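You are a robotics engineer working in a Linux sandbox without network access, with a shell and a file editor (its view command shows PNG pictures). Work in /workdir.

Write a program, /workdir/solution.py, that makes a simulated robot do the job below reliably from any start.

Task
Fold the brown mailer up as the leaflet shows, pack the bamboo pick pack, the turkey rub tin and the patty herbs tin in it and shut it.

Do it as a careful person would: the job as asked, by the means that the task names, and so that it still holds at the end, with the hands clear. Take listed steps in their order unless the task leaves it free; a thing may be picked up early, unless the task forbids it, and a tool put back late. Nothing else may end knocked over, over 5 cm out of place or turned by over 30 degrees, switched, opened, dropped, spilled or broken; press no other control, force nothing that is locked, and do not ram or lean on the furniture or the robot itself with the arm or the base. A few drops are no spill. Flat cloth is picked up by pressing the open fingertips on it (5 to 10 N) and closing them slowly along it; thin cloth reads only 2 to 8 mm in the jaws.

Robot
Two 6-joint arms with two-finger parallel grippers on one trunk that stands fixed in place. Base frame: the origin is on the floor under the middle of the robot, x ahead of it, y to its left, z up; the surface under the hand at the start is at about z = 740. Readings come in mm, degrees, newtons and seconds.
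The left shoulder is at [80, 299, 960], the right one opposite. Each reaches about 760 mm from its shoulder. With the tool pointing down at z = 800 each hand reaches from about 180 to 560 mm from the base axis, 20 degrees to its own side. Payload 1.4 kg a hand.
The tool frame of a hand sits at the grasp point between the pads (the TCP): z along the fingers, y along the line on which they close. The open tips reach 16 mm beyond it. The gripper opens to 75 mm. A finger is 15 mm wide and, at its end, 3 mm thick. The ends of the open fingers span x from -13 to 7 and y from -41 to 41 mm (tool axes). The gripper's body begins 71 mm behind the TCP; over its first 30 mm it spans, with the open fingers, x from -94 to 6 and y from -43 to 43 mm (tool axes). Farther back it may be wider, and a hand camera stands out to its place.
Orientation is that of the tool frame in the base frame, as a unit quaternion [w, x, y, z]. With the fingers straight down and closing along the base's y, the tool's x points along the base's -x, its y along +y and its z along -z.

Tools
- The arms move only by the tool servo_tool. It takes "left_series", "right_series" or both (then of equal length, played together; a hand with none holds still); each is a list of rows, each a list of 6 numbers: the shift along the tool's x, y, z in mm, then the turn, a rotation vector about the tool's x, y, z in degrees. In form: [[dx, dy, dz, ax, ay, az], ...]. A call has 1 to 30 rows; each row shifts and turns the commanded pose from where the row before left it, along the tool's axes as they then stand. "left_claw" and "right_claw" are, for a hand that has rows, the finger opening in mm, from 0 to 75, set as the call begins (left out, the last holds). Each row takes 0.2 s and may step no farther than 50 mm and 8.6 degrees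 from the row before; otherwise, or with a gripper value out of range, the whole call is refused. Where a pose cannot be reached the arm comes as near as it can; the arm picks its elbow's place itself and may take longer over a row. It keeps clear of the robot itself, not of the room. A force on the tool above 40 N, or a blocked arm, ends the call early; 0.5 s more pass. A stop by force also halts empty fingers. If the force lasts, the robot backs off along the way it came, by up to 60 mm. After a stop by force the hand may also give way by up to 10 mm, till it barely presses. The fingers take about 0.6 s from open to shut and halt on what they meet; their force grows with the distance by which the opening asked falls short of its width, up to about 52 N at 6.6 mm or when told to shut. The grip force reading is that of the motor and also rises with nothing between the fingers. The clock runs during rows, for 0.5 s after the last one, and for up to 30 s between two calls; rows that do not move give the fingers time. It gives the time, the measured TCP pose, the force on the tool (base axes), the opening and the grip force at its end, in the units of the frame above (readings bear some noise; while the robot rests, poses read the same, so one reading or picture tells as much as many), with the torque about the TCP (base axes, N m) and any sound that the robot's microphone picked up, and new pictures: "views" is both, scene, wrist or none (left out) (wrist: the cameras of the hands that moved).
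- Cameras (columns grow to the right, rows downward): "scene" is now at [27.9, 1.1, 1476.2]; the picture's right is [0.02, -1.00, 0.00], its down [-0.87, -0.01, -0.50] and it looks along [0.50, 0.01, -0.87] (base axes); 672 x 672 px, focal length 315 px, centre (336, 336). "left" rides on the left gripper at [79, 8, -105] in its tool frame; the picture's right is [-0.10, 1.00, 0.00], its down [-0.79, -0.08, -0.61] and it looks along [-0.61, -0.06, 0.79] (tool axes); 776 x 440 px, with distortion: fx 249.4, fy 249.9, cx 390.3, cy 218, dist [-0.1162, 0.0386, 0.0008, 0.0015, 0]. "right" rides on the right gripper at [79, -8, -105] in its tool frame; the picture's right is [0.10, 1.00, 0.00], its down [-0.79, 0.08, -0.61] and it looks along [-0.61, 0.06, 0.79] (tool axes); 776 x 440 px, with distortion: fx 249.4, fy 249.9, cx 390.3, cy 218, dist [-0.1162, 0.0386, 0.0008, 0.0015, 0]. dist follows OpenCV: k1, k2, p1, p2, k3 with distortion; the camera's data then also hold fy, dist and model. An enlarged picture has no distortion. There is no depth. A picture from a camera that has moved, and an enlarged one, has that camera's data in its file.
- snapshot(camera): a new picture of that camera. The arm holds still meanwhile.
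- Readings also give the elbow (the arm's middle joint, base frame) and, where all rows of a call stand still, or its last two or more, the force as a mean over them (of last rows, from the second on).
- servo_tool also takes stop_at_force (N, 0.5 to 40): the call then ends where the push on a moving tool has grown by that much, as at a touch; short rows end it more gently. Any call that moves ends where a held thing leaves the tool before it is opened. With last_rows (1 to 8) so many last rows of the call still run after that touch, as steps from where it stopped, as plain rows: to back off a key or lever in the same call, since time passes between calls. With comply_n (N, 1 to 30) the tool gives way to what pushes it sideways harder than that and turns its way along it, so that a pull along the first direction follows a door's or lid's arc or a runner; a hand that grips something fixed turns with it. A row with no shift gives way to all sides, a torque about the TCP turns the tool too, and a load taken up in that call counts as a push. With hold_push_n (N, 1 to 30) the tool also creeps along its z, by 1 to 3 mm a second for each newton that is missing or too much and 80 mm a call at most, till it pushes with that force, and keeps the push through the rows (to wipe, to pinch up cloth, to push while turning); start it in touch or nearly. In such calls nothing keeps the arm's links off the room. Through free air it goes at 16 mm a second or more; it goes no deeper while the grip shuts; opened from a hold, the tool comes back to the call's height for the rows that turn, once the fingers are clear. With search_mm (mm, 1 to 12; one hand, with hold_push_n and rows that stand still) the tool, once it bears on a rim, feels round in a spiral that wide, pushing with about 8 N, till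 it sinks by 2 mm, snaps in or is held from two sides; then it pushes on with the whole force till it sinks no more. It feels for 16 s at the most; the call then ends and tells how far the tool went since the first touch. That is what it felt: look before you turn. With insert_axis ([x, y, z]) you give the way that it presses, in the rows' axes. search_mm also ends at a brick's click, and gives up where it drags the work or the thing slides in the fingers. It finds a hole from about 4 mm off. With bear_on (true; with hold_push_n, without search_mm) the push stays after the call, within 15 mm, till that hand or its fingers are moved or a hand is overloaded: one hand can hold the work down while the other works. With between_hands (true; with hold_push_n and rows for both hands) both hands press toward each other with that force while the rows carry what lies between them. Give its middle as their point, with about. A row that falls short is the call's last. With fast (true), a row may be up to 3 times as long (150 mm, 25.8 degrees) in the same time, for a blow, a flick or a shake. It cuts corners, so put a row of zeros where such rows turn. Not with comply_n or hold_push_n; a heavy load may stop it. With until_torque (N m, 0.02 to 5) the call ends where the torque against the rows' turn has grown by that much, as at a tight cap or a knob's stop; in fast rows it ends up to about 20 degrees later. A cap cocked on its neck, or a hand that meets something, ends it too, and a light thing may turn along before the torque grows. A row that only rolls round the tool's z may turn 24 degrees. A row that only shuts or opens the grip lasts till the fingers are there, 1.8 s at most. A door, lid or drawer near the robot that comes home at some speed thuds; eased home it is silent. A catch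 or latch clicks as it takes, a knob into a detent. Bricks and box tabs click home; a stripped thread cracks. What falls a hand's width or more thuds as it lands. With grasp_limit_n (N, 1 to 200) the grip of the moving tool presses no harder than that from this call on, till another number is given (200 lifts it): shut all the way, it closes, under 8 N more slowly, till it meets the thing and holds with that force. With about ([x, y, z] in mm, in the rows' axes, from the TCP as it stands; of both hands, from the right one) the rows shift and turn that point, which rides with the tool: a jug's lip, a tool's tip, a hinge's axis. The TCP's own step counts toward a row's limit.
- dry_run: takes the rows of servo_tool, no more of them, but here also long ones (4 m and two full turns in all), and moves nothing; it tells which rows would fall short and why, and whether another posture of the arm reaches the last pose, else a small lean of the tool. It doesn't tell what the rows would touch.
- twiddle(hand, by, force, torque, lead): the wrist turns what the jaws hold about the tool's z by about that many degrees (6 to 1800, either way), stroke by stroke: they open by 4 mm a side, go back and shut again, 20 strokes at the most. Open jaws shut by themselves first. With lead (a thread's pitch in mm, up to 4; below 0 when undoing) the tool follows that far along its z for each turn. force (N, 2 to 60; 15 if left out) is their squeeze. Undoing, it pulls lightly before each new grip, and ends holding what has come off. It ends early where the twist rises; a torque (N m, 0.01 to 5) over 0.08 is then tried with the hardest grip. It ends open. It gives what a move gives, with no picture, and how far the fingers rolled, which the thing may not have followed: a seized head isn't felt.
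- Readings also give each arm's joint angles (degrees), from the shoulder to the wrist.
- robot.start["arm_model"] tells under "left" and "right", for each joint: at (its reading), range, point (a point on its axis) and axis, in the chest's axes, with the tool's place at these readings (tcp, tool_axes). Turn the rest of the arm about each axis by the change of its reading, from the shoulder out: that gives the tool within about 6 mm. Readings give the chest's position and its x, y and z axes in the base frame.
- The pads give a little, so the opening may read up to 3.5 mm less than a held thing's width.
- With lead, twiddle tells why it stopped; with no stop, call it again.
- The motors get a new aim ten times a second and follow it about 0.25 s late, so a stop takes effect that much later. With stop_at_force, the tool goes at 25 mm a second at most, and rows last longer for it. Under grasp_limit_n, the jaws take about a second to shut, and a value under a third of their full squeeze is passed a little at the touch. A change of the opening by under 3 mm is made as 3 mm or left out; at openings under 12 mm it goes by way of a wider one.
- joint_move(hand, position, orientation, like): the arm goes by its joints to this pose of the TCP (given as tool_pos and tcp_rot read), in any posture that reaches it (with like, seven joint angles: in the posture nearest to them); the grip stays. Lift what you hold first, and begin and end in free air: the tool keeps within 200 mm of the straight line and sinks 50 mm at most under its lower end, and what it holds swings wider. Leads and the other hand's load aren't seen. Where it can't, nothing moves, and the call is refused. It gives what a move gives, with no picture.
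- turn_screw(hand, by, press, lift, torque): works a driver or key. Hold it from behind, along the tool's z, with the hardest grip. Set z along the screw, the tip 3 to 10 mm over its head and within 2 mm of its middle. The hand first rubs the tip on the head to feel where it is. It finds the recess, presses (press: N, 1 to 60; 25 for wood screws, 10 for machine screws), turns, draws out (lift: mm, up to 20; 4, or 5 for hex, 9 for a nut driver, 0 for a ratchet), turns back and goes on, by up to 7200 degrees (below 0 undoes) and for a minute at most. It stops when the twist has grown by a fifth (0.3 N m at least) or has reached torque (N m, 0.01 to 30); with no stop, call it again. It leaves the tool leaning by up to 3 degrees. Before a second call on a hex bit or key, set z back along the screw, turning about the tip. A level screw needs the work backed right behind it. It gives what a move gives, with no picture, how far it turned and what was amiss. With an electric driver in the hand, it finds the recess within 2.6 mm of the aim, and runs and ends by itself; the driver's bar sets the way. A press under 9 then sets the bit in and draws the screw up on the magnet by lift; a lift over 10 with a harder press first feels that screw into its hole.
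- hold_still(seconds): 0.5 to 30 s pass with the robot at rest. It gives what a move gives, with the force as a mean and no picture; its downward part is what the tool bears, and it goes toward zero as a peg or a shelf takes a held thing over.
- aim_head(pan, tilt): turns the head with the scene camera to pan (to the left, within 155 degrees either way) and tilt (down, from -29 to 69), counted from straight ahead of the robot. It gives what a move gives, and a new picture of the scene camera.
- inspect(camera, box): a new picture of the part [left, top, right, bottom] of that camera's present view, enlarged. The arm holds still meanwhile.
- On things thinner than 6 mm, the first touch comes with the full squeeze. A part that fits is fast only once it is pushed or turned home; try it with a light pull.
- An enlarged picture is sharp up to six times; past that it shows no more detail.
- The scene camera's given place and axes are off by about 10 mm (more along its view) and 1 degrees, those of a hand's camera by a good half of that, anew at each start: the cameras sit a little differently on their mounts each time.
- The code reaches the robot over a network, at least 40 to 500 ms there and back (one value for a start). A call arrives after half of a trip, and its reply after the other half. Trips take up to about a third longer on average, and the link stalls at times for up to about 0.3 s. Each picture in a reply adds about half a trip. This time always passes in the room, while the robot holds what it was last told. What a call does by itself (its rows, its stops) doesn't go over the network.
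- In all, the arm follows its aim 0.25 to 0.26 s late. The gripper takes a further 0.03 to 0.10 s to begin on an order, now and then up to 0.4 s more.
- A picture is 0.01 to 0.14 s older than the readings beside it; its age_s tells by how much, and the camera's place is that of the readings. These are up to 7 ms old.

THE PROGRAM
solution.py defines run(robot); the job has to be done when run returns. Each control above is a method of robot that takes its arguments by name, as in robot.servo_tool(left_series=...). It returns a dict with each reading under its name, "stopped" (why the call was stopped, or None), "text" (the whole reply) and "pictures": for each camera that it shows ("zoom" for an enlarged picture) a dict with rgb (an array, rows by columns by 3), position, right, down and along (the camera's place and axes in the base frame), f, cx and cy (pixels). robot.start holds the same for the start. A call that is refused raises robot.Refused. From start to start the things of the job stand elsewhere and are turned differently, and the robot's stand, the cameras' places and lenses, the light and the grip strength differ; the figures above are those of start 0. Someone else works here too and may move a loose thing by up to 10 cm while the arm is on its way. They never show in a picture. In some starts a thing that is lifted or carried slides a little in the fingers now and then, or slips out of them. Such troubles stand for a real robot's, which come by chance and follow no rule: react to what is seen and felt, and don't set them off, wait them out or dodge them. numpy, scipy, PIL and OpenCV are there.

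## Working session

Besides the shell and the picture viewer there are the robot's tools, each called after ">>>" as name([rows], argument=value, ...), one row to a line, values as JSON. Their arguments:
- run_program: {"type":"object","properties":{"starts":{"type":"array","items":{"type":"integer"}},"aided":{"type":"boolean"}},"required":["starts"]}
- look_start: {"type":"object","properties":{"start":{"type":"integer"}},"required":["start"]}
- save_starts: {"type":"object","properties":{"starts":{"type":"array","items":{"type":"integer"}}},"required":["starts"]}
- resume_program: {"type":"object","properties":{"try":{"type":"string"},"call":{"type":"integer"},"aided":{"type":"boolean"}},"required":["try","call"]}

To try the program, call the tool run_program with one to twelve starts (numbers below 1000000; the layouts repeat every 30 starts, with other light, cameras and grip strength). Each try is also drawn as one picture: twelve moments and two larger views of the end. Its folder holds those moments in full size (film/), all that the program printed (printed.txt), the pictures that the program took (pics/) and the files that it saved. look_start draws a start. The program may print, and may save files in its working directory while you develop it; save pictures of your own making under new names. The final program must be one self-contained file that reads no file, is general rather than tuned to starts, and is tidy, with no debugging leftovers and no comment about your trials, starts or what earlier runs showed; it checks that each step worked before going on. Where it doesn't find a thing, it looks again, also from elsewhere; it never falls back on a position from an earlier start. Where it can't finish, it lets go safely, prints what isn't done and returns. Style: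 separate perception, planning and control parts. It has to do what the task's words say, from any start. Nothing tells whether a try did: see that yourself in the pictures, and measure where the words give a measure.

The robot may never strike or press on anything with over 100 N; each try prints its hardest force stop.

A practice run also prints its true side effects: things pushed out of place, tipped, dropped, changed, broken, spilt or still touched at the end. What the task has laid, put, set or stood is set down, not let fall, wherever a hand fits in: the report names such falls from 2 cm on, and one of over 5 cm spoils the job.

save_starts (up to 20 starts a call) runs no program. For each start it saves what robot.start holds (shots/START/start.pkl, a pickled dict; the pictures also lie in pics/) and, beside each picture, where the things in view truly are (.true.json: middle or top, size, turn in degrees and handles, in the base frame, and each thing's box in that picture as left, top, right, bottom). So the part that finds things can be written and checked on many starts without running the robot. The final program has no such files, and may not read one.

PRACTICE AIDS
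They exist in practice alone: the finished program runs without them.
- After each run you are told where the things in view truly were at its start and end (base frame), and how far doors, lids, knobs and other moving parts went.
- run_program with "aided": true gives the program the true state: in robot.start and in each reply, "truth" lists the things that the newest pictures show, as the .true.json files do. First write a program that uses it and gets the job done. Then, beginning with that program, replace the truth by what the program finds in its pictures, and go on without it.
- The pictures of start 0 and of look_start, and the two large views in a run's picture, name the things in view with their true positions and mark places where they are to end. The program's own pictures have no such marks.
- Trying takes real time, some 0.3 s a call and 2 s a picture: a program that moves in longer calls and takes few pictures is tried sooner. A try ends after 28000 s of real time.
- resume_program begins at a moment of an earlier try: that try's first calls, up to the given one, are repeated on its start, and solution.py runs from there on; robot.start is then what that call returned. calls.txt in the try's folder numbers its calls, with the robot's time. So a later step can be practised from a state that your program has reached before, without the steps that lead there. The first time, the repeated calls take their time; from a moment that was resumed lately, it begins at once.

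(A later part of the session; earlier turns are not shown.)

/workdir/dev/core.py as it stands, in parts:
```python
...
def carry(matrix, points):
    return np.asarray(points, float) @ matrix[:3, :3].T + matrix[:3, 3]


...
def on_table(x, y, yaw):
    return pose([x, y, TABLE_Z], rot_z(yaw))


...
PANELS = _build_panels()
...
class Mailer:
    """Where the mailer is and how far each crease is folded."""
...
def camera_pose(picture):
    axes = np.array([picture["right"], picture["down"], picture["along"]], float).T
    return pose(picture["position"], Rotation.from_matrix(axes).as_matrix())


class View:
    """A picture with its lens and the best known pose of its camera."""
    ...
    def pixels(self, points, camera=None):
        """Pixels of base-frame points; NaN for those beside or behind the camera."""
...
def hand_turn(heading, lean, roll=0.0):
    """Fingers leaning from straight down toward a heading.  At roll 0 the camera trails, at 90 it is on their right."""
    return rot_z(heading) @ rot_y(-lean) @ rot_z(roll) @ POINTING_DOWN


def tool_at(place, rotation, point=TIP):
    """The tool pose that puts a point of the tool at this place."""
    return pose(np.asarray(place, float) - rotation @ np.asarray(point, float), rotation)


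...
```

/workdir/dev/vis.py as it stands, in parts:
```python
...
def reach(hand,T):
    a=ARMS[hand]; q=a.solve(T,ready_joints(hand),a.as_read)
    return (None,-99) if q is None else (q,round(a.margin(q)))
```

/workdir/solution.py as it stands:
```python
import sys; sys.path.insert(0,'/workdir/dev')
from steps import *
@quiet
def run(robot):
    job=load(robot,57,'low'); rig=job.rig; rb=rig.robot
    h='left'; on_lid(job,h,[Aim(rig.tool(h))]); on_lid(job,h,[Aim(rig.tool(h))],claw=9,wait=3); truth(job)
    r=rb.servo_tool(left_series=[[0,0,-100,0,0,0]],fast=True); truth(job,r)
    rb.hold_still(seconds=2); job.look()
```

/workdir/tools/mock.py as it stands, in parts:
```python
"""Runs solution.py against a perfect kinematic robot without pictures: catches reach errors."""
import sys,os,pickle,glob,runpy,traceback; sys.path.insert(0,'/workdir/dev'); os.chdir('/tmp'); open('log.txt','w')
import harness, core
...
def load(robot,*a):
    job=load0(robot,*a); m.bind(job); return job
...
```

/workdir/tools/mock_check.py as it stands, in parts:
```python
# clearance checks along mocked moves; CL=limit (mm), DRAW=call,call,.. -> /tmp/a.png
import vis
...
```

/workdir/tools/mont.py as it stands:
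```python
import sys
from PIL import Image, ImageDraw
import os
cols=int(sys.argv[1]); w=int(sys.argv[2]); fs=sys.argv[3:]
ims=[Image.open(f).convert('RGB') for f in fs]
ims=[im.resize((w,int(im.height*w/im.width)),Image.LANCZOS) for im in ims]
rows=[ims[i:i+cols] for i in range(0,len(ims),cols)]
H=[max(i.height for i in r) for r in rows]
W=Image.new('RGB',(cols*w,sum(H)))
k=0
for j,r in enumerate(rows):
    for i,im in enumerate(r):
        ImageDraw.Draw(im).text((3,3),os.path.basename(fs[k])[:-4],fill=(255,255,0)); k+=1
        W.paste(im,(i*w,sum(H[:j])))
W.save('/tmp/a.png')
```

```bash
cd /workdir; cat src/30_camera.py src/32_blank.py
```

```text
# ======================================================================================
# Perception: pictures
# ======================================================================================

def camera_pose(picture):
    axes = np.array([picture["right"], picture["down"], picture["along"]], float).T
    return pose(picture["position"], Rotation.from_matrix(axes).as_matrix())


class View:
    """A picture with its lens and the best known pose of its camera."""

    def __init__(self, picture, camera, name, joints=None):
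        self.name, self.camera, self.joints = name, camera, joints
        self.focal = np.array([picture["f"], picture.get("fy", picture["f"])])
        self.centre = np.array([picture["cx"], picture["cy"]]) - 0.5
        self.distortion = np.array(picture["dist"], float) if picture.get("dist") is not None else None
        self.raw = np.asarray(picture["rgb"])
        self.rgb = cv2.GaussianBlur(self.raw.astype(np.float32), (0, 0), 0.8)
        self.size = np.array(self.raw.shape[1::-1])

    def pixels(self, points, camera=None):
        """Pixels of base-frame points; NaN for those beside or behind the camera."""
        local = carry(inverse(self.camera if camera is None else camera), points)
        flat = local[..., :2] / np.where(local[..., 2:] > 5, local[..., 2:], np.nan)
        if self.distortion is not None:
            k1, k2, p1, p2, _ = self.distortion
            x, y = flat[..., 0], flat[..., 1]
            r = x * x + y * y
            gain = 1 + k1 * r + k2 * r * r
            flat = np.stack([x * gain + 2 * p1 * x * y + p2 * (r + 2 * x * x),
                             y * gain + p1 * (r + 2 * y * y) + 2 * p2 * x * y], -1)
        return flat * self.focal + self.centre

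    def rays(self, pixels):
        flat = (np.asarray(pixels, float).reshape(-1, 2) - self.centre) / self.focal
        if self.distortion is not None:
            criteria = (cv2.TERM_CRITERIA_COUNT, 20, 0)
            flat = cv2.undistortPointsIter(flat[:, None], np.eye(3), self.distortion, None, None, criteria)[:, 0]
        return np.c_[flat, np.ones(len(flat))] @ self.camera[:3, :3].T

    def on_level(self, pixels, height):
        rays = self.rays(pixels)
        return self.camera[:3, 3] + rays * ((height - self.camera[2, 3]) / rays[:, 2:])

    def colours(self, pixels):
        """Colours at these pixels; NaN outside the picture."""
        where = np.nan_to_num(pixels, nan=-9.0, posinf=-9.0, neginf=-9.0)
        return np.stack([map_coordinates(self.rgb[..., channel], [where[..., 1], where[..., 0]], order=1, cval=np.nan)
                         for channel in range(3)], -1)

    def from_above(self, xs, ys, height):
        """The picture redrawn on a level plane: rows along xs, columns along ys."""
        grid = np.stack([*np.meshgrid(xs, ys, indexing="ij"), np.full((len(xs), len(ys)), height)], -1)
        return self.colours(self.pixels(grid))


def warmth(rgb):
    """High on brown card, about zero on the blue table and on the robot."""
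    return (rgb[..., 0] - rgb[..., 2]) / (rgb.mean(-1) + 10)


def find_fingertip(grey, guess):
    """Pixel of the dark, upward pointing fingertip near the guess, or None."""
    left, top = np.round(guess).astype(int) - 35
    patch = cv2.resize(grey[top:top + 85, left:left + 70], None, fx=4, fy=4, interpolation=cv2.INTER_CUBIC)
    dark, light = np.percentile(patch[-60:], 15), np.percentile(patch[:200], 60)
    labels = cv2.connectedComponents((patch < (dark + light) / 2).astype(np.uint8))[1]
    finger = np.bincount(labels[-1][labels[-1] > 0], minlength=1).argmax()
    if finger == 0:
        return None
    rows, columns = np.nonzero(labels == finger)
    end = columns[rows < rows.min() + 12]
    if rows.min() == 0 or np.ptp(end) > 36:
        return None
    return np.array([left + (end.mean() + 0.5) / 4, top + rows.min() / 4]) - 0.5


def fingertip_corners(opening):
    """The points of the fingers that the hand camera sees as their tips (tool frame)."""
    return np.array([[6.0, side * (opening / 2 + 1.0), 15.3] for side in (-1, 1)])


# ======================================================================================
# Perception: the flat blank, and the calibration on it
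# ======================================================================================

def outline_samples(names, spacing=4.0):
    """Points along the cut edges of panels on the flat blank: their panels, places and outward normals."""
    owners, points, normals = [], [], []
    for name in names:
        panel = PANELS[name]
        for edge, (a, b) in enumerate(zip(panel.outline, np.roll(panel.outline, -1, 0))):
            length = np.linalg.norm(b - a)
            if edge in panel.joined or length < 7:
                continue
            count = int(length // spacing)
            for share in (np.arange(count) + 0.5) / count:
                owners.append(name)
                points.append([*(a + share * (b - a)), CARD])
                normals.append([(b - a)[1] / length, (a - b)[0] / length, 0.0])
    return np.array(owners), np.array(points), np.array(normals)


def _blank_border():
    _, points, normals = outline_samples(PANELS)
    beyond = (points + 6 * normals)[:, :2]
    free = [all(cv2.pointPolygonTest(panel.outline.astype(np.float32), tuple(point), False) < 0
                for panel in PANELS.values()) for point in beyond]
    at_tab = (np.abs(points[:, 0]) > 229) & (np.abs(np.abs(points[:, 1]) - 30) < 13)
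    return points[free & ~at_tab], normals[free & ~at_tab]


BORDER, BORDER_NORMALS = _blank_border()


def find_blank(view):
    """Rough place of the flat blank, by matching its shape to the brown part of the table."""
    cell = 5.0
    xs, ys = np.arange(-50, 1000, cell), np.arange(-650, 650, cell)
    rgb = view.from_above(xs, ys, TABLE_Z + CARD)
    with np.errstate(invalid="ignore"):
        heat, green = warmth(rgb), (rgb[..., 1] - rgb[..., 2]) / (rgb[..., 0] - rgb[..., 2] + 1e-3)
        brown = (heat > 0.55) & (green > 0.25) & (green < 0.75)
        evidence = brown - 1.0 * ((heat < 0.35) & (rgb.mean(-1) > 0.6 * np.median(rgb[brown].mean(-1))))
    half = 62
    best = (-np.inf, None)
    for yaw in range(0, 360, 4):
        shape = np.zeros((2 * half + 1,) * 2, np.uint8)
        for panel in PANELS.values():
            corners = panel.outline @ rot_z(yaw)[:2, :2].T / cell + half
            cv2.fillPoly(shape, [np.round(corners[:, ::-1]).astype(np.int32)], 1)
        template = 2.0 * shape - cv2.dilate(shape, np.ones((9, 9), np.uint8))
        score = cv2.matchTemplate(evidence.astype(np.float32), template.astype(np.float32), cv2.TM_CCORR)
        i, j = np.unravel_index(score.argmax(), score.shape)
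        if score[i, j] / shape.sum() > best[0]:
            best = (score[i, j] / shape.sum(), on_table(xs[i + half], ys[j + half], yaw))
    return best[1] if best[0] > 0.45 else None


def image_normals(view, points, alongs, outwards):
    """Pixels of edge points, and the unit normals of their edges in the picture, pointing outward."""
    pixels = view.pixels(points)
    tangents = view.pixels(points + alongs) - pixels
    normals = tangents[:, ::-1] * [1, -1] / (np.linalg.norm(tangents, axis=1)[:, None] + 1e-9)
    return pixels, normals * np.sign(((view.pixels(points + outwards) - pixels) * normals).sum(1))[:, None]


def peak_offsets(strength, weight, offsets):
    """For each row, the offset of its best weighted peak (between samples) and that peak's score."""
    score = strength * weight
    index = score[:, 1:-1].argmax(1) + 1
    rows = np.arange(len(index))
    before, peak, after = strength[rows, index - 1], strength[rows, index], strength[rows, index + 1]
    fraction = np.clip(0.5 * (before - after) / np.minimum(before - 2 * peak + after, -1e-6), -1, 1)
    return offsets[index] + fraction * (offsets[1] - offsets[0]), score[rows, index]


def fit_blank(view, place, reach=40):
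    """Fits the flat blank's border to a picture.  Gives its pose in the camera's frame, or None."""
    alongs = np.cross([0, 0, 1], BORDER_NORMALS)
    for span in [span for span in (40, 30, 20, 12, 8, 5, 3, 3) if span <= reach]:
        pixels, normals = image_normals(view, carry(place, BORDER), alongs @ place[:3, :3].T,
                                        BORDER_NORMALS @ place[:3, :3].T)
        offsets = np.arange(-span - 5, span + 5.01, 0.5)
        rgb = view.colours(pixels[:, None] + offsets[None, :, None] * normals[:, None])
        red, heat, light = rgb[..., 0] - rgb[..., 2], warmth(rgb), rgb.mean(-1)
        with np.errstate(invalid="ignore"):
            card_to_table = (heat[:, 5:-15] > 0.5) & (heat[:, 20:] < 0.3) & (light[:, 20:] > 0.45 * light[:, 5:-15])
        found, score = peak_offsets(np.nan_to_num(red[:, 9:-11] - red[:, 11:-9]),
                                    card_to_table * np.exp(-0.5 * (offsets[10:-10] / span) ** 2), offsets[10:-10])
        seen = score > 3
        if seen.sum() < 40:
            return None
        targets, normals, points = (pixels + found[:, None] * normals)[seen], normals[seen], carry(place, BORDER[seen])
        middle = points.mean(0)

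        def misses(step):
            moved = carry(pose(step[:3]) @ about(middle, turn(step[3:])), points)
            along_normal = np.nan_to_num(((view.pixels(moved) - targets) * normals).sum(1))
            return np.r_[along_normal / max(span / 5, 0.5), step * [0.02, 0.02, 0.02, 0.1, 0.1, 0.1]]

        step = minimise(misses, np.zeros(6), 4, outliers=len(points))
        place = pose(step[:3]) @ about(middle, turn(step[3:])) @ place
    close = np.abs(misses(step)[:-6]) < 2
    if close.sum() < 70 or close.mean() < 0.7 or np.linalg.eigvalsh(np.cov(points[close].T))[1] < 45 ** 2:
        return None
    return inverse(view.camera) @ place


class Calibration:
    """Finds the errors of both arms from their cameras' sightings of the blank and of their own fingertips."""

    def __init__(self, arms):
        self.arms = arms
        self.places = []
        self.sightings = []
        self.fingertips = []

    def blank_lies_at(self, place):
        """Sightings from now on are of the blank as it lies about there."""
        self.places.append(np.array([*place[:2, 3], yaw_of(place)]))

    def add_sighting(self, view, blank_in_camera):
        torques = self.arms[view.name].weight_torques(view.joints)
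        self.sightings.append((view.name, view.joints, torques, len(self.places) - 1, blank_in_camera))

    def add_fingertips(self, view, opening):
        corners = fingertip_corners(opening)
        grey = view.rgb.mean(-1)
        found = [find_fingertip(grey, guess) for guess in view.pixels(corners, self.arms[view.name].camera_seat)]
        if all(pixel is not None for pixel in found):
            self.fingertips.append((view, corners, np.array(found)))

    def _misses(self, values):
        size = len(ArmModel.SPREAD)
        errors = dict(zip(HANDS, (values[:size], values[size:2 * size])))
        places = [on_table(*place) for place in values[2 * size:].reshape(-1, 3)]
        seats = {hand: self.arms[hand].seat(errors[hand]) for hand in HANDS}
        misses = []
        for hand, joints, torques, index, blank_in_camera in self.sightings:
            seen = places[index] @ inverse(seats[hand] @ blank_in_camera)
            misses.append(difference(seen, self.arms[hand].truly(joints, errors[hand], torques)) * [1, 1, 1, 4, 4, 4])
        for view, corners, found in self.fingertips:
            misses.append((view.pixels(corners, seats[view.name]) - found).ravel())
        return np.concatenate(misses + [errors[hand] / ArmModel.SPREAD for hand in HANDS])

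    def solve(self):
        """Updates the arm models and gives the blank's latest place."""
        size = len(ArmModel.SPREAD)
        values = np.concatenate([self.arms[hand].errors for hand in HANDS] + self.places)
        values = minimise(self._misses, values, 2)
        values = minimise(lambda trial: self._misses(trial) / 2.5, values, 3,
                          outliers=6 * len(self.sightings) + 4 * len(self.fingertips))
        for i, hand in enumerate(HANDS):
            self.arms[hand].errors = values[i * size:(i + 1) * size]
        self.places = list(values[2 * size:].reshape(-1, 3))
        self.misses = self._misses(values)
        return on_table(*self.places[-1])
```

```bash
cd /workdir; cat > /tmp/t.py <<'E'
import sys,pickle,json,glob; sys.path.insert(0,'/workdir/dev')
from core import *
ims=[]
for s in range(30):
    st=pickle.load(open(f'/workdir/shots/{s}/start.pkl','rb')); p=st['pictures']['scene']; v=View(p,camera_pose(p),'scene')
    X,Y=np.meshgrid(np.arange(1000,100,-5.),np.arange(750,-750,-5.),indexing='ij'); P=np.stack([X,Y,X*0+740],-1).reshape(-1,3)
    u=v.pixels(P).reshape(*X.shape,2).astype(np.float32); im=cv2.remap(np.asarray(p['rgb']),u[...,0],u[...,1],cv2.INTER_LINEAR)[...,::-1].copy()
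    m=Mailer(on_table(420,0,-90))
    for n in PANELS:
        q=carry(m.place,np.c_[PANELS[n].outline,PANELS[n].outline[:,0]*0]); cv2.polylines(im,[np.c_[(750-q[:,1])/5,(1000-q[:,0])/5].astype(np.int32)],True,(255,255,255),1)
    cv2.putText(im,str(s),(2,14),0,.5,(0,255,255),1); ims.append(im)
cv2.imwrite('/tmp/a.png',np.vstack([np.hstack(ims[i:i+5]) for i in range(0,30,5)]))
E
python3 /tmp/t.py
```

```text
(no output)
```

View /tmp/a.png

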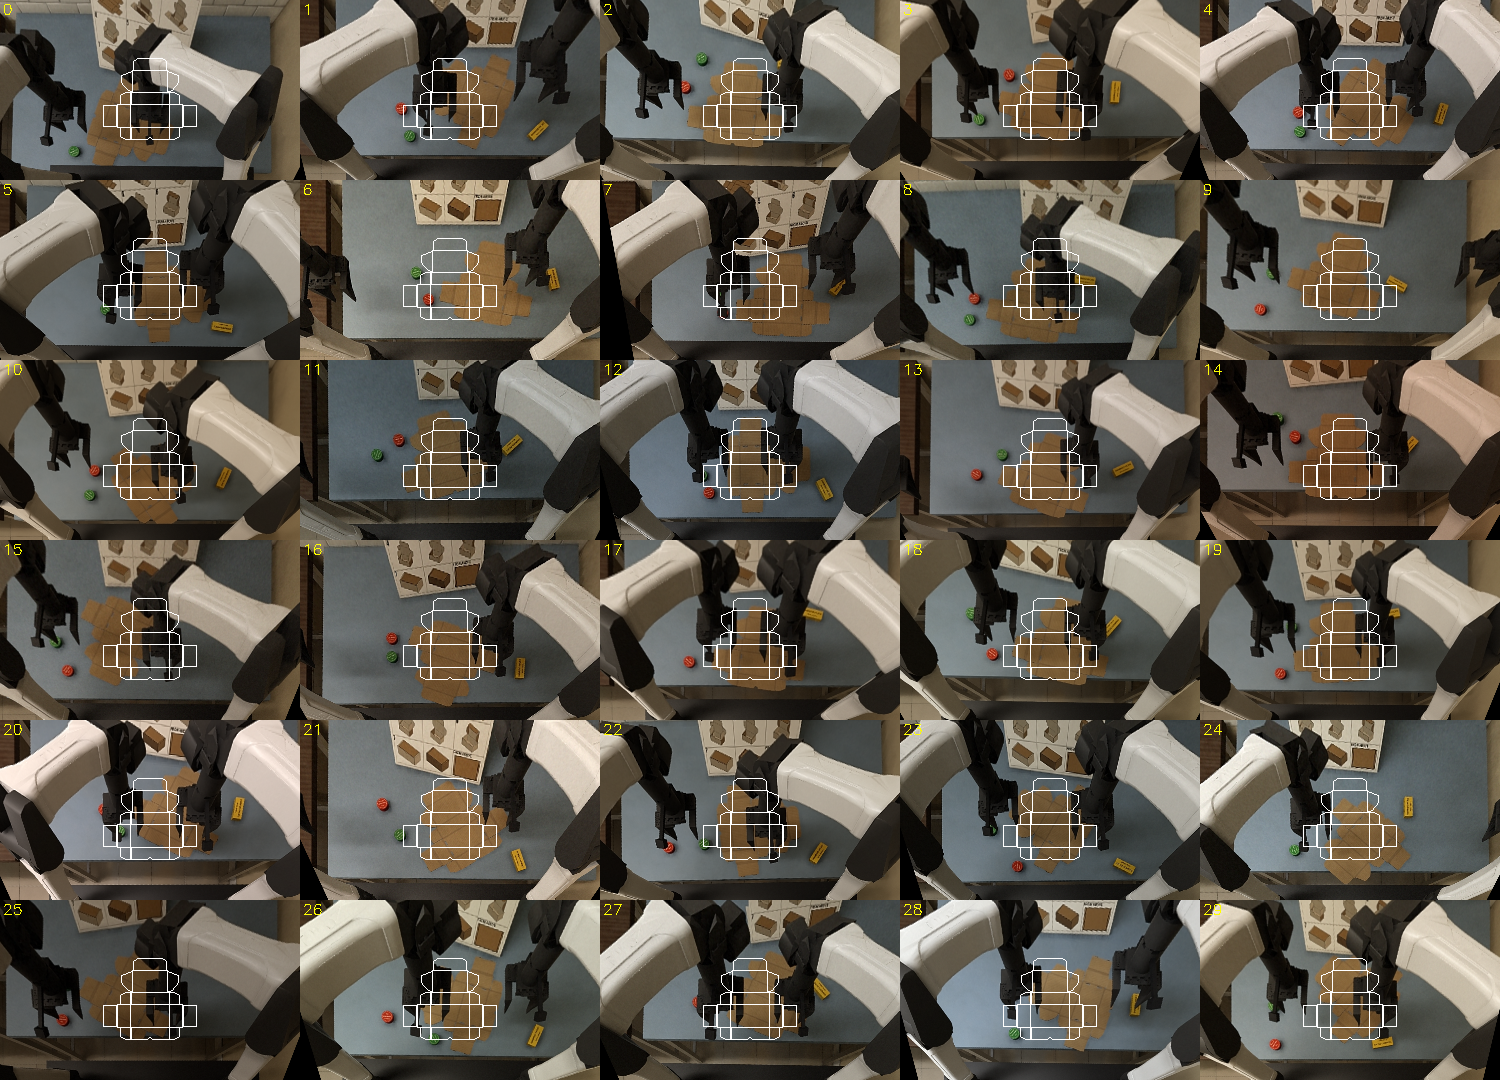

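```bash
cd /workdir; cat runs/016_start14/solution.py; cat runs/039_start14/solution.py; cat > /tmp/t.py <<'E'
import sys,pickle,json,glob; sys.path.insert(0,'/workdir/dev')
from vis import *
for y in (150,300,450):
  print(y,[(lean,max([x for x in range(300,900,5) if reach('left',tool_at([x,y,744],hand_turn(np.degrees(np.arctan2(y-299,x-80)),lean)))[1]>8 and reach('left',tool_at([x,y,790],hand_turn(np.degrees(np.arctan2(y-299,x-80)),lean)))[1]>8])) for lean in (0,15,30,45)], 'min',[min([x for x in range(150,500,5) if reach('left',tool_at([x,y,744],hand_turn(np.degrees(np.arctan2(y-299,x-80)),lean)))[1]>8]) for lean in (0,15)])
print(json.load(open(glob.glob('/workdir/shots/3/pics/*scene.true.json')[0]))[:3] if isinstance(json.load(open(glob.glob('/workdir/shots/3/pics/*scene.true.json')[0])),list) else str(json.load(open(glob.glob('/workdir/shots/3/pics/*scene.true.json')[0])))[:1500])
E
python3 /tmp/t.py
```

```text
import sys; sys.path.insert(0,'/workdir/dev')
from harness import *
def run(robot):
    job=load(robot,15,'centred'); rig=job.rig
    c=np.array([6,0,16.])
    def drag(goal,N):
        start=job.mailer.place; d=wrap(yaw_of(goal)-yaw_of(start))
        spots={h:carry(inverse(start),start[:3,3]+rot_z(-d/2)@[0,outward(h)*100,3]) for h in HANDS}
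        R={h:hand_turn(-outward(h)*45,30) for h in HANDS}
        at=lambda h,s:carry(blend(start,goal,s),spots[h])
        A=lambda h,p,n=0:Aim(tool_at(p,R[h],c),[0,0,-n],c)
        rig.swing({h:A(h,at(h,0)+[0,0,40]).tool for h in HANDS},claws={h:0 for h in HANDS})
        rig.follow({h:[A(h,at(h,0)+[0,0,4]),A(h,at(h,0),N)] for h in HANDS},speed=60)
        tip=lambda h:carry(rig.tool(h),c)
        ends={h:carry(goal@inverse(start),tip(h))*[1,1,0]+[0,0,743] for h in HANDS}
        rig.follow({h:[A(h,at(h,s),N) for s in (.25,.5,.75,1)] for h in HANDS},speed=80); use_truth(job)
        lead={h:ends[h].copy() for h in HANDS}
        for i in range(3):
            for h in HANDS: lead[h]+=(ends[h]-tip(h))*[1,1,0]
            log({h:ends[h]-tip(h) for h in HANDS})
            rig.follow({h:[A(h,lead[h],N)] for h in HANDS},speed=80)
        use_truth(job)
        here={h:tip(h) for h in HANDS}
        rig.follow({h:[A(h,here[h],N),A(h,here[h]),A(h,here[h]+[0,0,40])] for h in HANDS}); use_truth(job); log('goal',goal[:2,3],yaw_of(goal))
    drag(on_table(420,0,-90),5)
    job.park('left','right'); use_truth(job)
    save(job,'centred')
import sys; sys.path.insert(0,'/workdir/dev')
from harness import *
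@quiet
def run(robot):
    job=load(robot,16,'centred'); rig=job.rig; h='left'; job.gripped='wing-'
    job.hold('right','lid',(40,150),(15,25,45)); job.look()
    job.pry(h,Pry(job.mailer,h,'wing-','wing-',(141.8,184),27),5.0,2.2,45)
    job.mailer=job.mailer.folded({'wing-':18}); job.look(h)
    if job.mailer.angles['wing-']<10: return
    m=job.mailer; G=wing_grip(m,0,42,20); out=m.direction('floor',-1,0,0)
    job.work(h,shifted(G.tool,45*out+[0,0,8]),claw=50); job.work(h,shifted(G.tool,28*out)); rig.settle(h,within=2); job.work(h,G,speed=50); job.note('scoop',h); job.look(h)
    job.work(h,G,claw=0,grasp_limit_n=20,wait=4); job.mailer=m.folded({'wing-':42}); job.note('grip',h); job.look(h)
    if not MOCK and not 1<rig.opening(h)<4: return
    job.stop_holding(); job.hold('right','floor',(60,-25),(30,32,10)); job.look(); save(job,'wing')
    m=job.mailer
    path=[(15,42,12),(30,40,2),(45,35,-10),(60,28,-20),(75,20,-28),(90,10,-33),(102,3,-36)]
    job.work(h,*[wing_grip(m,*p,push=2.2) for p in path],speed=90); job.note('102',h)
    job.work(h,wing_grip(m,114,0,-36,push=0.7,weight=3.5)); job.mailer=m.folded({'back':114,'wing-':0}); job.note('114',h); job.look()
    job.stop_holding(); rig.line('right',shifted(rig.tool('right'),-230*out+[0,0,30]),speed=200); job.look()
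    m=m.moved(on_table(440,-60,-85)); job.work(h,wing_grip(m,118,-3,-36,weight=4.2),speed=80); job.mailer=m.folded({'back':118}); job.look()
    for b,w in ((135,-12),(150,-21),(162,-28)):
        job.work(h,wing_grip(m,b,w,-36,weight=max(0.28/.125/abs(cos(b)),3.0)),speed=80); job.note(b,h); job.look()
    job.work(h,*[wing_grip(m,b,w,-36,weight=f) for b,w,f in ((150,-21,2.5),(135,-11,2),(120,-3,2),(100,3,1),(85,10,0.5))]); job.note('back',h); job.look(); save(job,'over')
150 [(0, 515), (15, 590), (30, 660), (45, 725)] min [150, 150]
300 [(0, 540), (15, 610), (30, 680), (45, 740)] min [155, 220]
450 [(0, 515), (15, 590), (30, 660), (45, 725)] min [150, 150]
{'time_s': 0.0, 'things': [{'name': 'brown mailer', 'centre': [429.0, 49.0, 741.0], 'size': [196.0, 113.0, 3.0], 'yaw': -105.0, 'tilt': 0, 'foot_top_z': [740.0, 743.0], 'box': [293, 326, 380, 385]}, {'name': 'bamboo pick pack', 'centre': [516.0, -296.0, 749.0], 'size': [100.0, 40.0, 18.0], 'yaw': -5.0, 'tilt': 0, 'foot_top_z': [740.0, 758.0], 'box': [463, 313, 482, 350]}, {'name': 'brown mailer inside', 'top': [433.0, 48.0, 743.0], 'size': [152.0, 86.0], 'yaw': -105.0}, {'name': 'turkey rub tin', 'centre': [603.0, 217.0, 750.0], 'size': [53.0, 53.0, 20.0], 'yaw': -145.0, 'tilt': 0, 'foot_top_z': [740.0, 760.0], 'box': [273, 285, 293, 304]}, {'name': 'patty herbs tin', 'centre': [389.0, 363.0, 750.0], 'size': [53.0, 53.0, 20.0], 'yaw': 18.0, 'tilt': 0, 'foot_top_z': [740.0, 760.0], 'box': [199, 347, 223, 369]}, {'name': 'brown mailer left front ear', 'centre': [375.0, 187.0, 741.0], 'handles': [[384.0, 205.0, 741.0]], 'moves': 'turns', 'axis': [0.97, -0.25, 0.0], 'pivot': [367.0, 163.0, 741.0], 'now': -0.0, 'shut_open': [90.0, 0.0], 'box': [268, 357, 294, 383]}, {'name': 'brown mailer left wall top', 'centre': [471.0,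 208.0, 741.0], 'moves': 'turns', 'axis': [0.97, -0.25, 0.0], 'pivot': [470.0, 205.0, 741.0], 'now': 0.0, 'shut_open': [90.0, 0.0], 'box': [269, 320, 288, 354]}, {'name': 'brown mailer left outer wall', 'centre': [462.0, 175.0, 741.0], 'moves': 'turns', 'axis': [0.97, -0.25, 0.0], 'pivot': [454.0, 144.0, 741.0], 'now': -0.0, 'shut_open': [90.0, 0.0], 'box': [270, 
```

```bash
cd /workdir; ls runs/056_start14 runs/056_start14/pics | head -50; ls runs/*/pics/*.png | wc -l; cat runs/056_start14/pics/*zoom*.json | head -c 900; grep -n "gauge" -r runs/*/solution.py | head -5; grep -n "scene0" -r runs/*/solution.py | head -3; cat runs/008_start14/solution.py
```

```text
runs/056_start14:
calls.txt
ck_box.pkl
ck_heeled2.pkl
ck_side1.pkl
ck_side2.pkl
film
film.png
log.txt
pics
printed.txt
solution.py

runs/056_start14/pics:
236_zoom.json
236_zoom.png
251_zoom.json
251_zoom.png
266_zoom.json
266_zoom.png
281_zoom.json
281_zoom.png
286_zoom.json
286_zoom.png
622
{"position": [32.5, -0.4, 1481.0], "right": [-0.0054, -1.0, 0.0], "down": [-0.8347, 0.0045, -0.5506], "along": [0.5506, -0.003, -0.8347], "f": 884.3, "cx": 346.8, "cy": 322.6, "age_s": 0.084}{"position": [32.5, -0.4, 1481.0], "right": [-0.0054, -1.0, 0.0], "down": [-0.8347, 0.0045, -0.5506], "along": [0.5506, -0.003, -0.8347], "f": 884.3, "cx": 346.8, "cy": 322.6, "age_s": 0.064}{"position": [32.5, -0.4, 1481.0], "right": [-0.0054, -1.0, 0.0], "down": [-0.8347, 0.0045, -0.5506], "along": [0.5506, -0.0029, -0.8347], "f": 884.3, "cx": 341.4, "cy": 319.9, "age_s": 0.095}{"position": [32.5, -0.4, 1481.0], "right": [-0.0054, -1.0, 0.0], "down": [-0.8347, 0.0045, -0.5506], "along": [0.5506, -0.0029, -0.8347], "f": 884.3, "cx": 336.0, "cy": 319.9, "age_s": 0.072}{"position": [32.7, -0.4, 1481.0], "right": [-0.0054, -1.0, 0.0],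 "down": [-0.8348, 0.0045, -0.5505], "along": [0.5505, -0.003, -0.834runs/013_start14/solution.py:5:    job.gauge=job.mailer.place@inverse(on_table(439.3,76,-91.2))
runs/014_start14/solution.py:5:    job.gauge=job.mailer.place@inverse(on_table(439.3,76,-91.2))
runs/015_start14/solution.py:5:    job.gauge=job.mailer.place@inverse(on_table(439.3,76,-91.2))
runs/015_start14/solution.py:21:    fit=job.mailer.place; use_truth(job); job.gauge=fit@inverse(inverse(job.gauge)@job.mailer.place); use_truth(job)
runs/008_start14/solution.py:5:    job.scene0=rig.view_of(robot.start['pictures']['scene'],'scene')
import sys; sys.path.insert(0,'/workdir/dev')
from harness import *
def run(robot):
    job=Job(Wrap(robot)); rig=job.rig
    job.scene0=rig.view_of(robot.start['pictures']['scene'],'scene')
    job.park('left','right'); job.find_mailer(); job.calibrate(); c=job.calibration; n=len(c.sightings)
    log(n,len(c.fingertips),c.misses[:6*n].reshape(-1,6).std(0),job.mailer.place[:3,3],yaw_of(job.mailer.place))
    for h in HANDS: log(rig.arms[h].errors)
    save(job,'cal')
    M=job.mailer.place; P=lambda *p:carry(M,p)
    R=hand_turn(60,30,0)
    rig.swing({'right':tool_at(P(60,10,40),R)}); rig.settle('right'); status(job,'right')
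    c=np.array([6,0,16.])
    for z in (15,10,6,3,0,-3): rig.line('right',tool_at(P(60,10,z),R,c)); status(job,'right',point=c)
    for f in (4,8,12,16): rig.line('right',Aim(tool_at(P(60,10,3),R,c),[0,0,-f])); status(job,'right',f,point=c); log(rig.read_joints('right')-rig.joints['right'],rig.arms['right'].yield_to(rig.joints['right'],[0,0,-f],TIP))
    zoom(job)
    R=hand_turn(0,25,-90); c=np.array([0,-37.5,16]); 
    c=c if (R@c)[2]<(R@(c*[1,-1,1]))[2] else c*[1,-1,1]
    rig.swing({'left':tool_at(P(-50,-135,40),R,c)}); rig.line('left',tool_at(P(-50,-135,-8),R,c)); rig.settle('left'); status(job,'left',point=c)
    def arc(a,r=50): return tool_at(P(-50,-56.4-r*cos(a)-4*sin(a),1.5+r*sin(a)-4*cos(a)),R,c)
    rig.line('left',arc(-5),speed=40)
    for top in (30,60):
        rig.line('left',*[arc(a) for a in range(0,top+1,15)],speed=60); rig.view('left'); truth(job); status(job,'left',point=c)
        rig.line('left',*[arc(a) for a in range(top,-1,-15)],speed=60); rig.view('left'); truth(job)
    rig.line('left',arc(0),claw=0); c=TIP
    for top in (90,120):
        rig.line('left',*[arc(a) for a in range(0,top+1,15)],speed=60); rig.view('left'); truth(job); status(job,'left',point=c)
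        rig.line('left',*[arc(a) for a in range(top,-1,-15)],speed=60); rig.view('left'); truth(job)
    rig.robot.hold_still(seconds=10); rig.view('left'); truth(job)
```

```bash
cd /workdir; ls runs/054_start14/pics/*.png | xargs -n1 basename | tr '\n' ' '; f=($(ls runs/054_start14/pics/*zoom.png)); python3 tools/mont.py 3 500 ${f[0]} ${f[2]} ${f[3]} ${f[5]} runs/056_start14/pics/251_zoom.png runs/056_start14/pics/286_zoom.png
```

```text
142_zoom.png 148_zoom.png 154_zoom.png 160_zoom.png 171_zoom.png 176_left.png 179_zoom.png 185_left.png 189_zoom.png 202_zoom.png 206_right.png 210_zoom.png 215_right.png 219_zoom.png 224_zoom.png 234_zoom.png 245_zoom.png 
```

View /tmp/a.png

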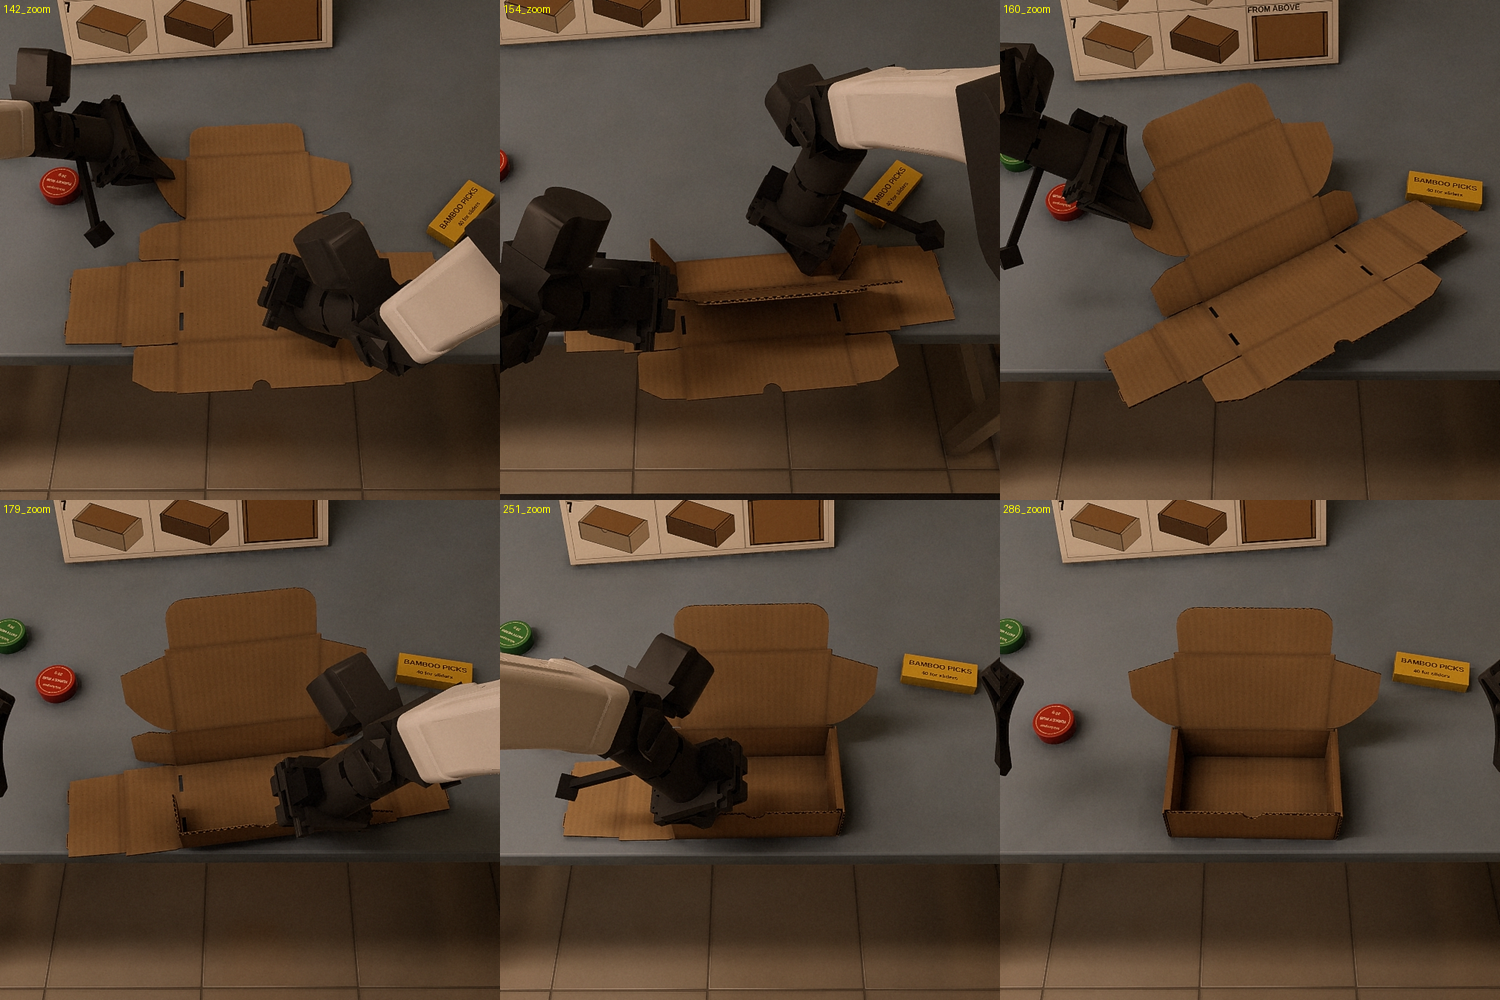

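```bash
cd /workdir
cat > /tmp/t.py <<'E'
import sys,pickle,json,glob; sys.path.insert(0,'/workdir/dev')
from core import *
np.set_printoptions(precision=2,suppress=True,linewidth=200)
R={}; crops=[]
for s in range(32):
    st=pickle.load(open(f'/workdir/shots/{s}/start.pkl','rb'))
    for cam in ('scene','left','right'):
        p=st['pictures'][cam]; v=View(p,camera_pose(p),cam); tr=json.load(open(glob.glob(f'/workdir/shots/{s}/pics/*{cam}.true.json')[0]))['things']
        for t in tr:
            k={'bamboo pick pack':'pack','turkey rub tin':'red','patty herbs tin':'green','brown mailer':'card'}.get(t['name'])
            if not k: continue
            l,tp,r,b=t['box']; c=v.rgb[max(tp,0):b+1,max(l,0):r+1].reshape(-1,3)
            if len(c)<100: continue
            sat=(c.max(1)-c.min(1))/(c.max(1)+15); c=c[sat>np.percentile(sat,60)]; m=np.median(c,0)
            if (m.max()-m.min())/(m.max()+15)>.35: R.setdefault(k,[]).append([*np.log((m[[0,2]]+4)/(m[1]+4)),m.mean()])
            if cam!='scene' and k!='card' and (r-l)*(b-tp)>900 and len(crops)<36: crops.append(cv2.resize(v.raw[max(tp-8,0):b+8,max(l-8,0):r+8,::-1],(120,100),interpolation=cv2.INTER_CUBIC))
for k,v in R.items(): print(k,len(v)); print(np.percentile(v,[0,3,10,50,90,97,100],axis=0).T)
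cv2.imwrite('/tmp/a.png',np.vstack([np.hstack(crops[i:i+12]) for i in range(0,len(crops)//12*12,12)]))
E
python3 /tmp/t.py
```

```text
Traceback (most recent call last):
  File "/tmp/t.py", line 12, in <module>
    l,tp,r,b=t['box']; c=v.rgb[max(tp,0):b+1,max(l,0):r+1].reshape(-1,3)
             ~^^^^^^^
KeyError: 'box'
```

View /tmp/a.png

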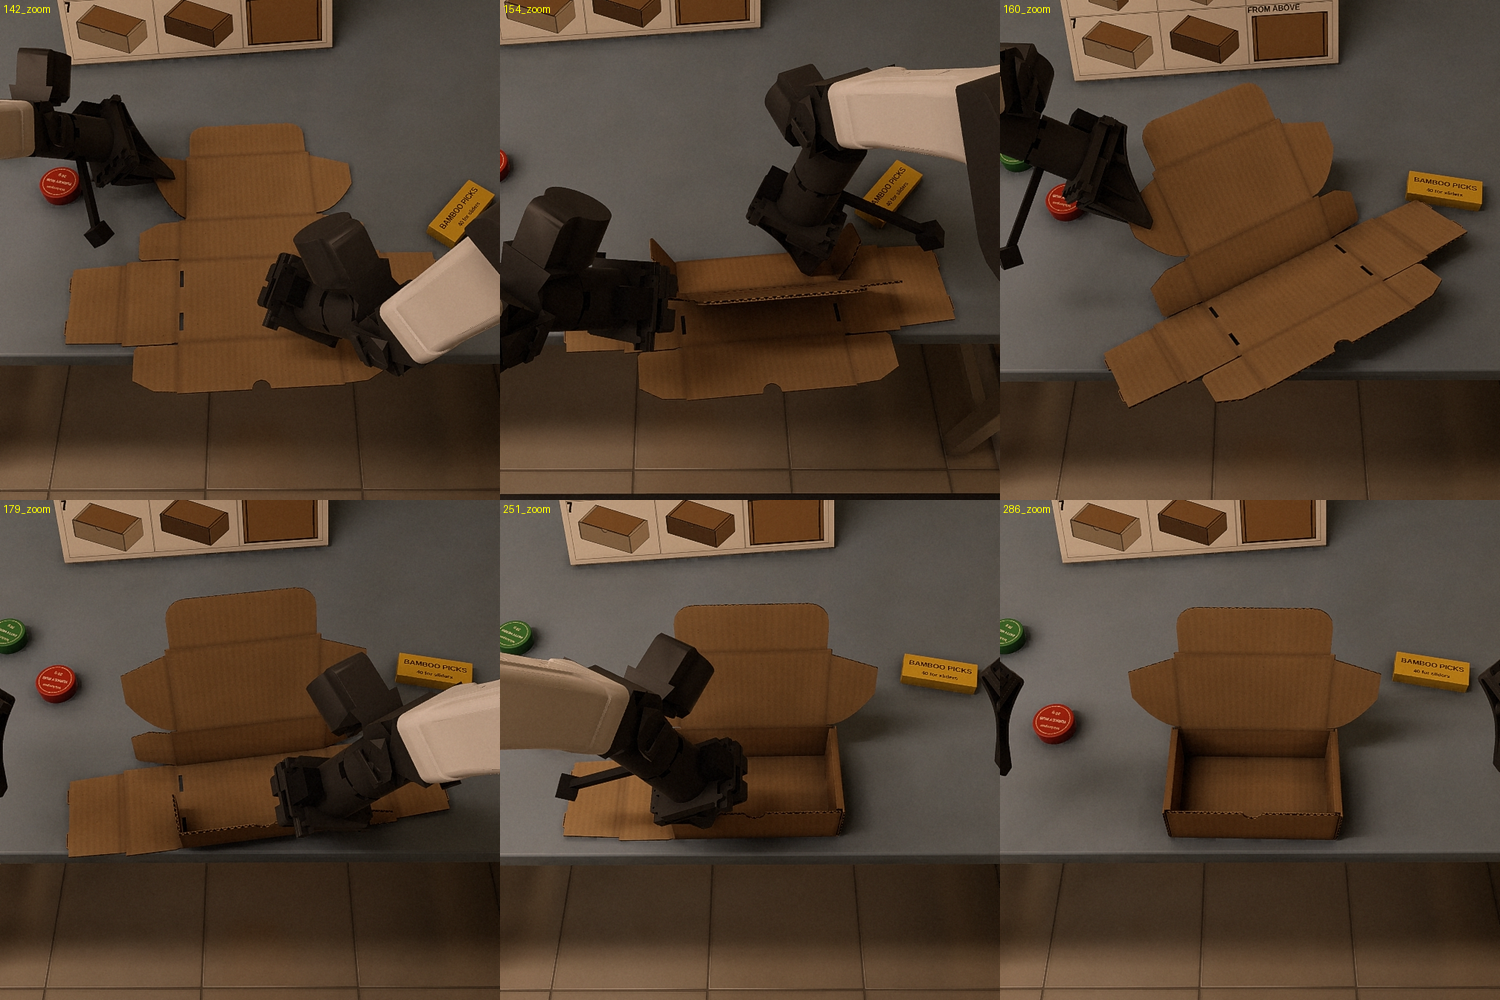

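```bash
cd /workdir; sed -i "s/if not k: continue/if not k or 'box' not in t: continue/" /tmp/t.py; python3 /tmp/t.py
```

```text
card 96
[[  0.18   0.22   0.26   0.3    0.34   0.36   0.45]
 [ -0.66  -0.61  -0.58  -0.54  -0.47  -0.44  -0.42]
 [ 52.28  63.76  68.66  80.46  94.11 101.67 114.94]]
green 80
[[ -0.61  -0.61  -0.57  -0.46  -0.32  -0.28  -0.22]
 [ -0.98  -0.88  -0.79  -0.71  -0.61  -0.58  -0.57]
 [ 39.82  52.65  58.    73.57  88.62  91.53 107.65]]
red 88
[[  0.47   0.85   0.91   1.04   1.19   1.28   1.35]
 [ -0.65  -0.59  -0.55  -0.44  -0.32  -0.27  -0.16]
 [ 28.5   56.43  65.56  81.66  97.38 105.24 112.67]]
pack 81
[[  0.16   0.21   0.24   0.29   0.35   0.38   0.4 ]
 [ -1.64  -1.61  -1.56  -1.4   -1.23  -1.2   -0.64]
 [ 20.89  55.42  69.08  87.28 107.54 119.33 130.12]]
```

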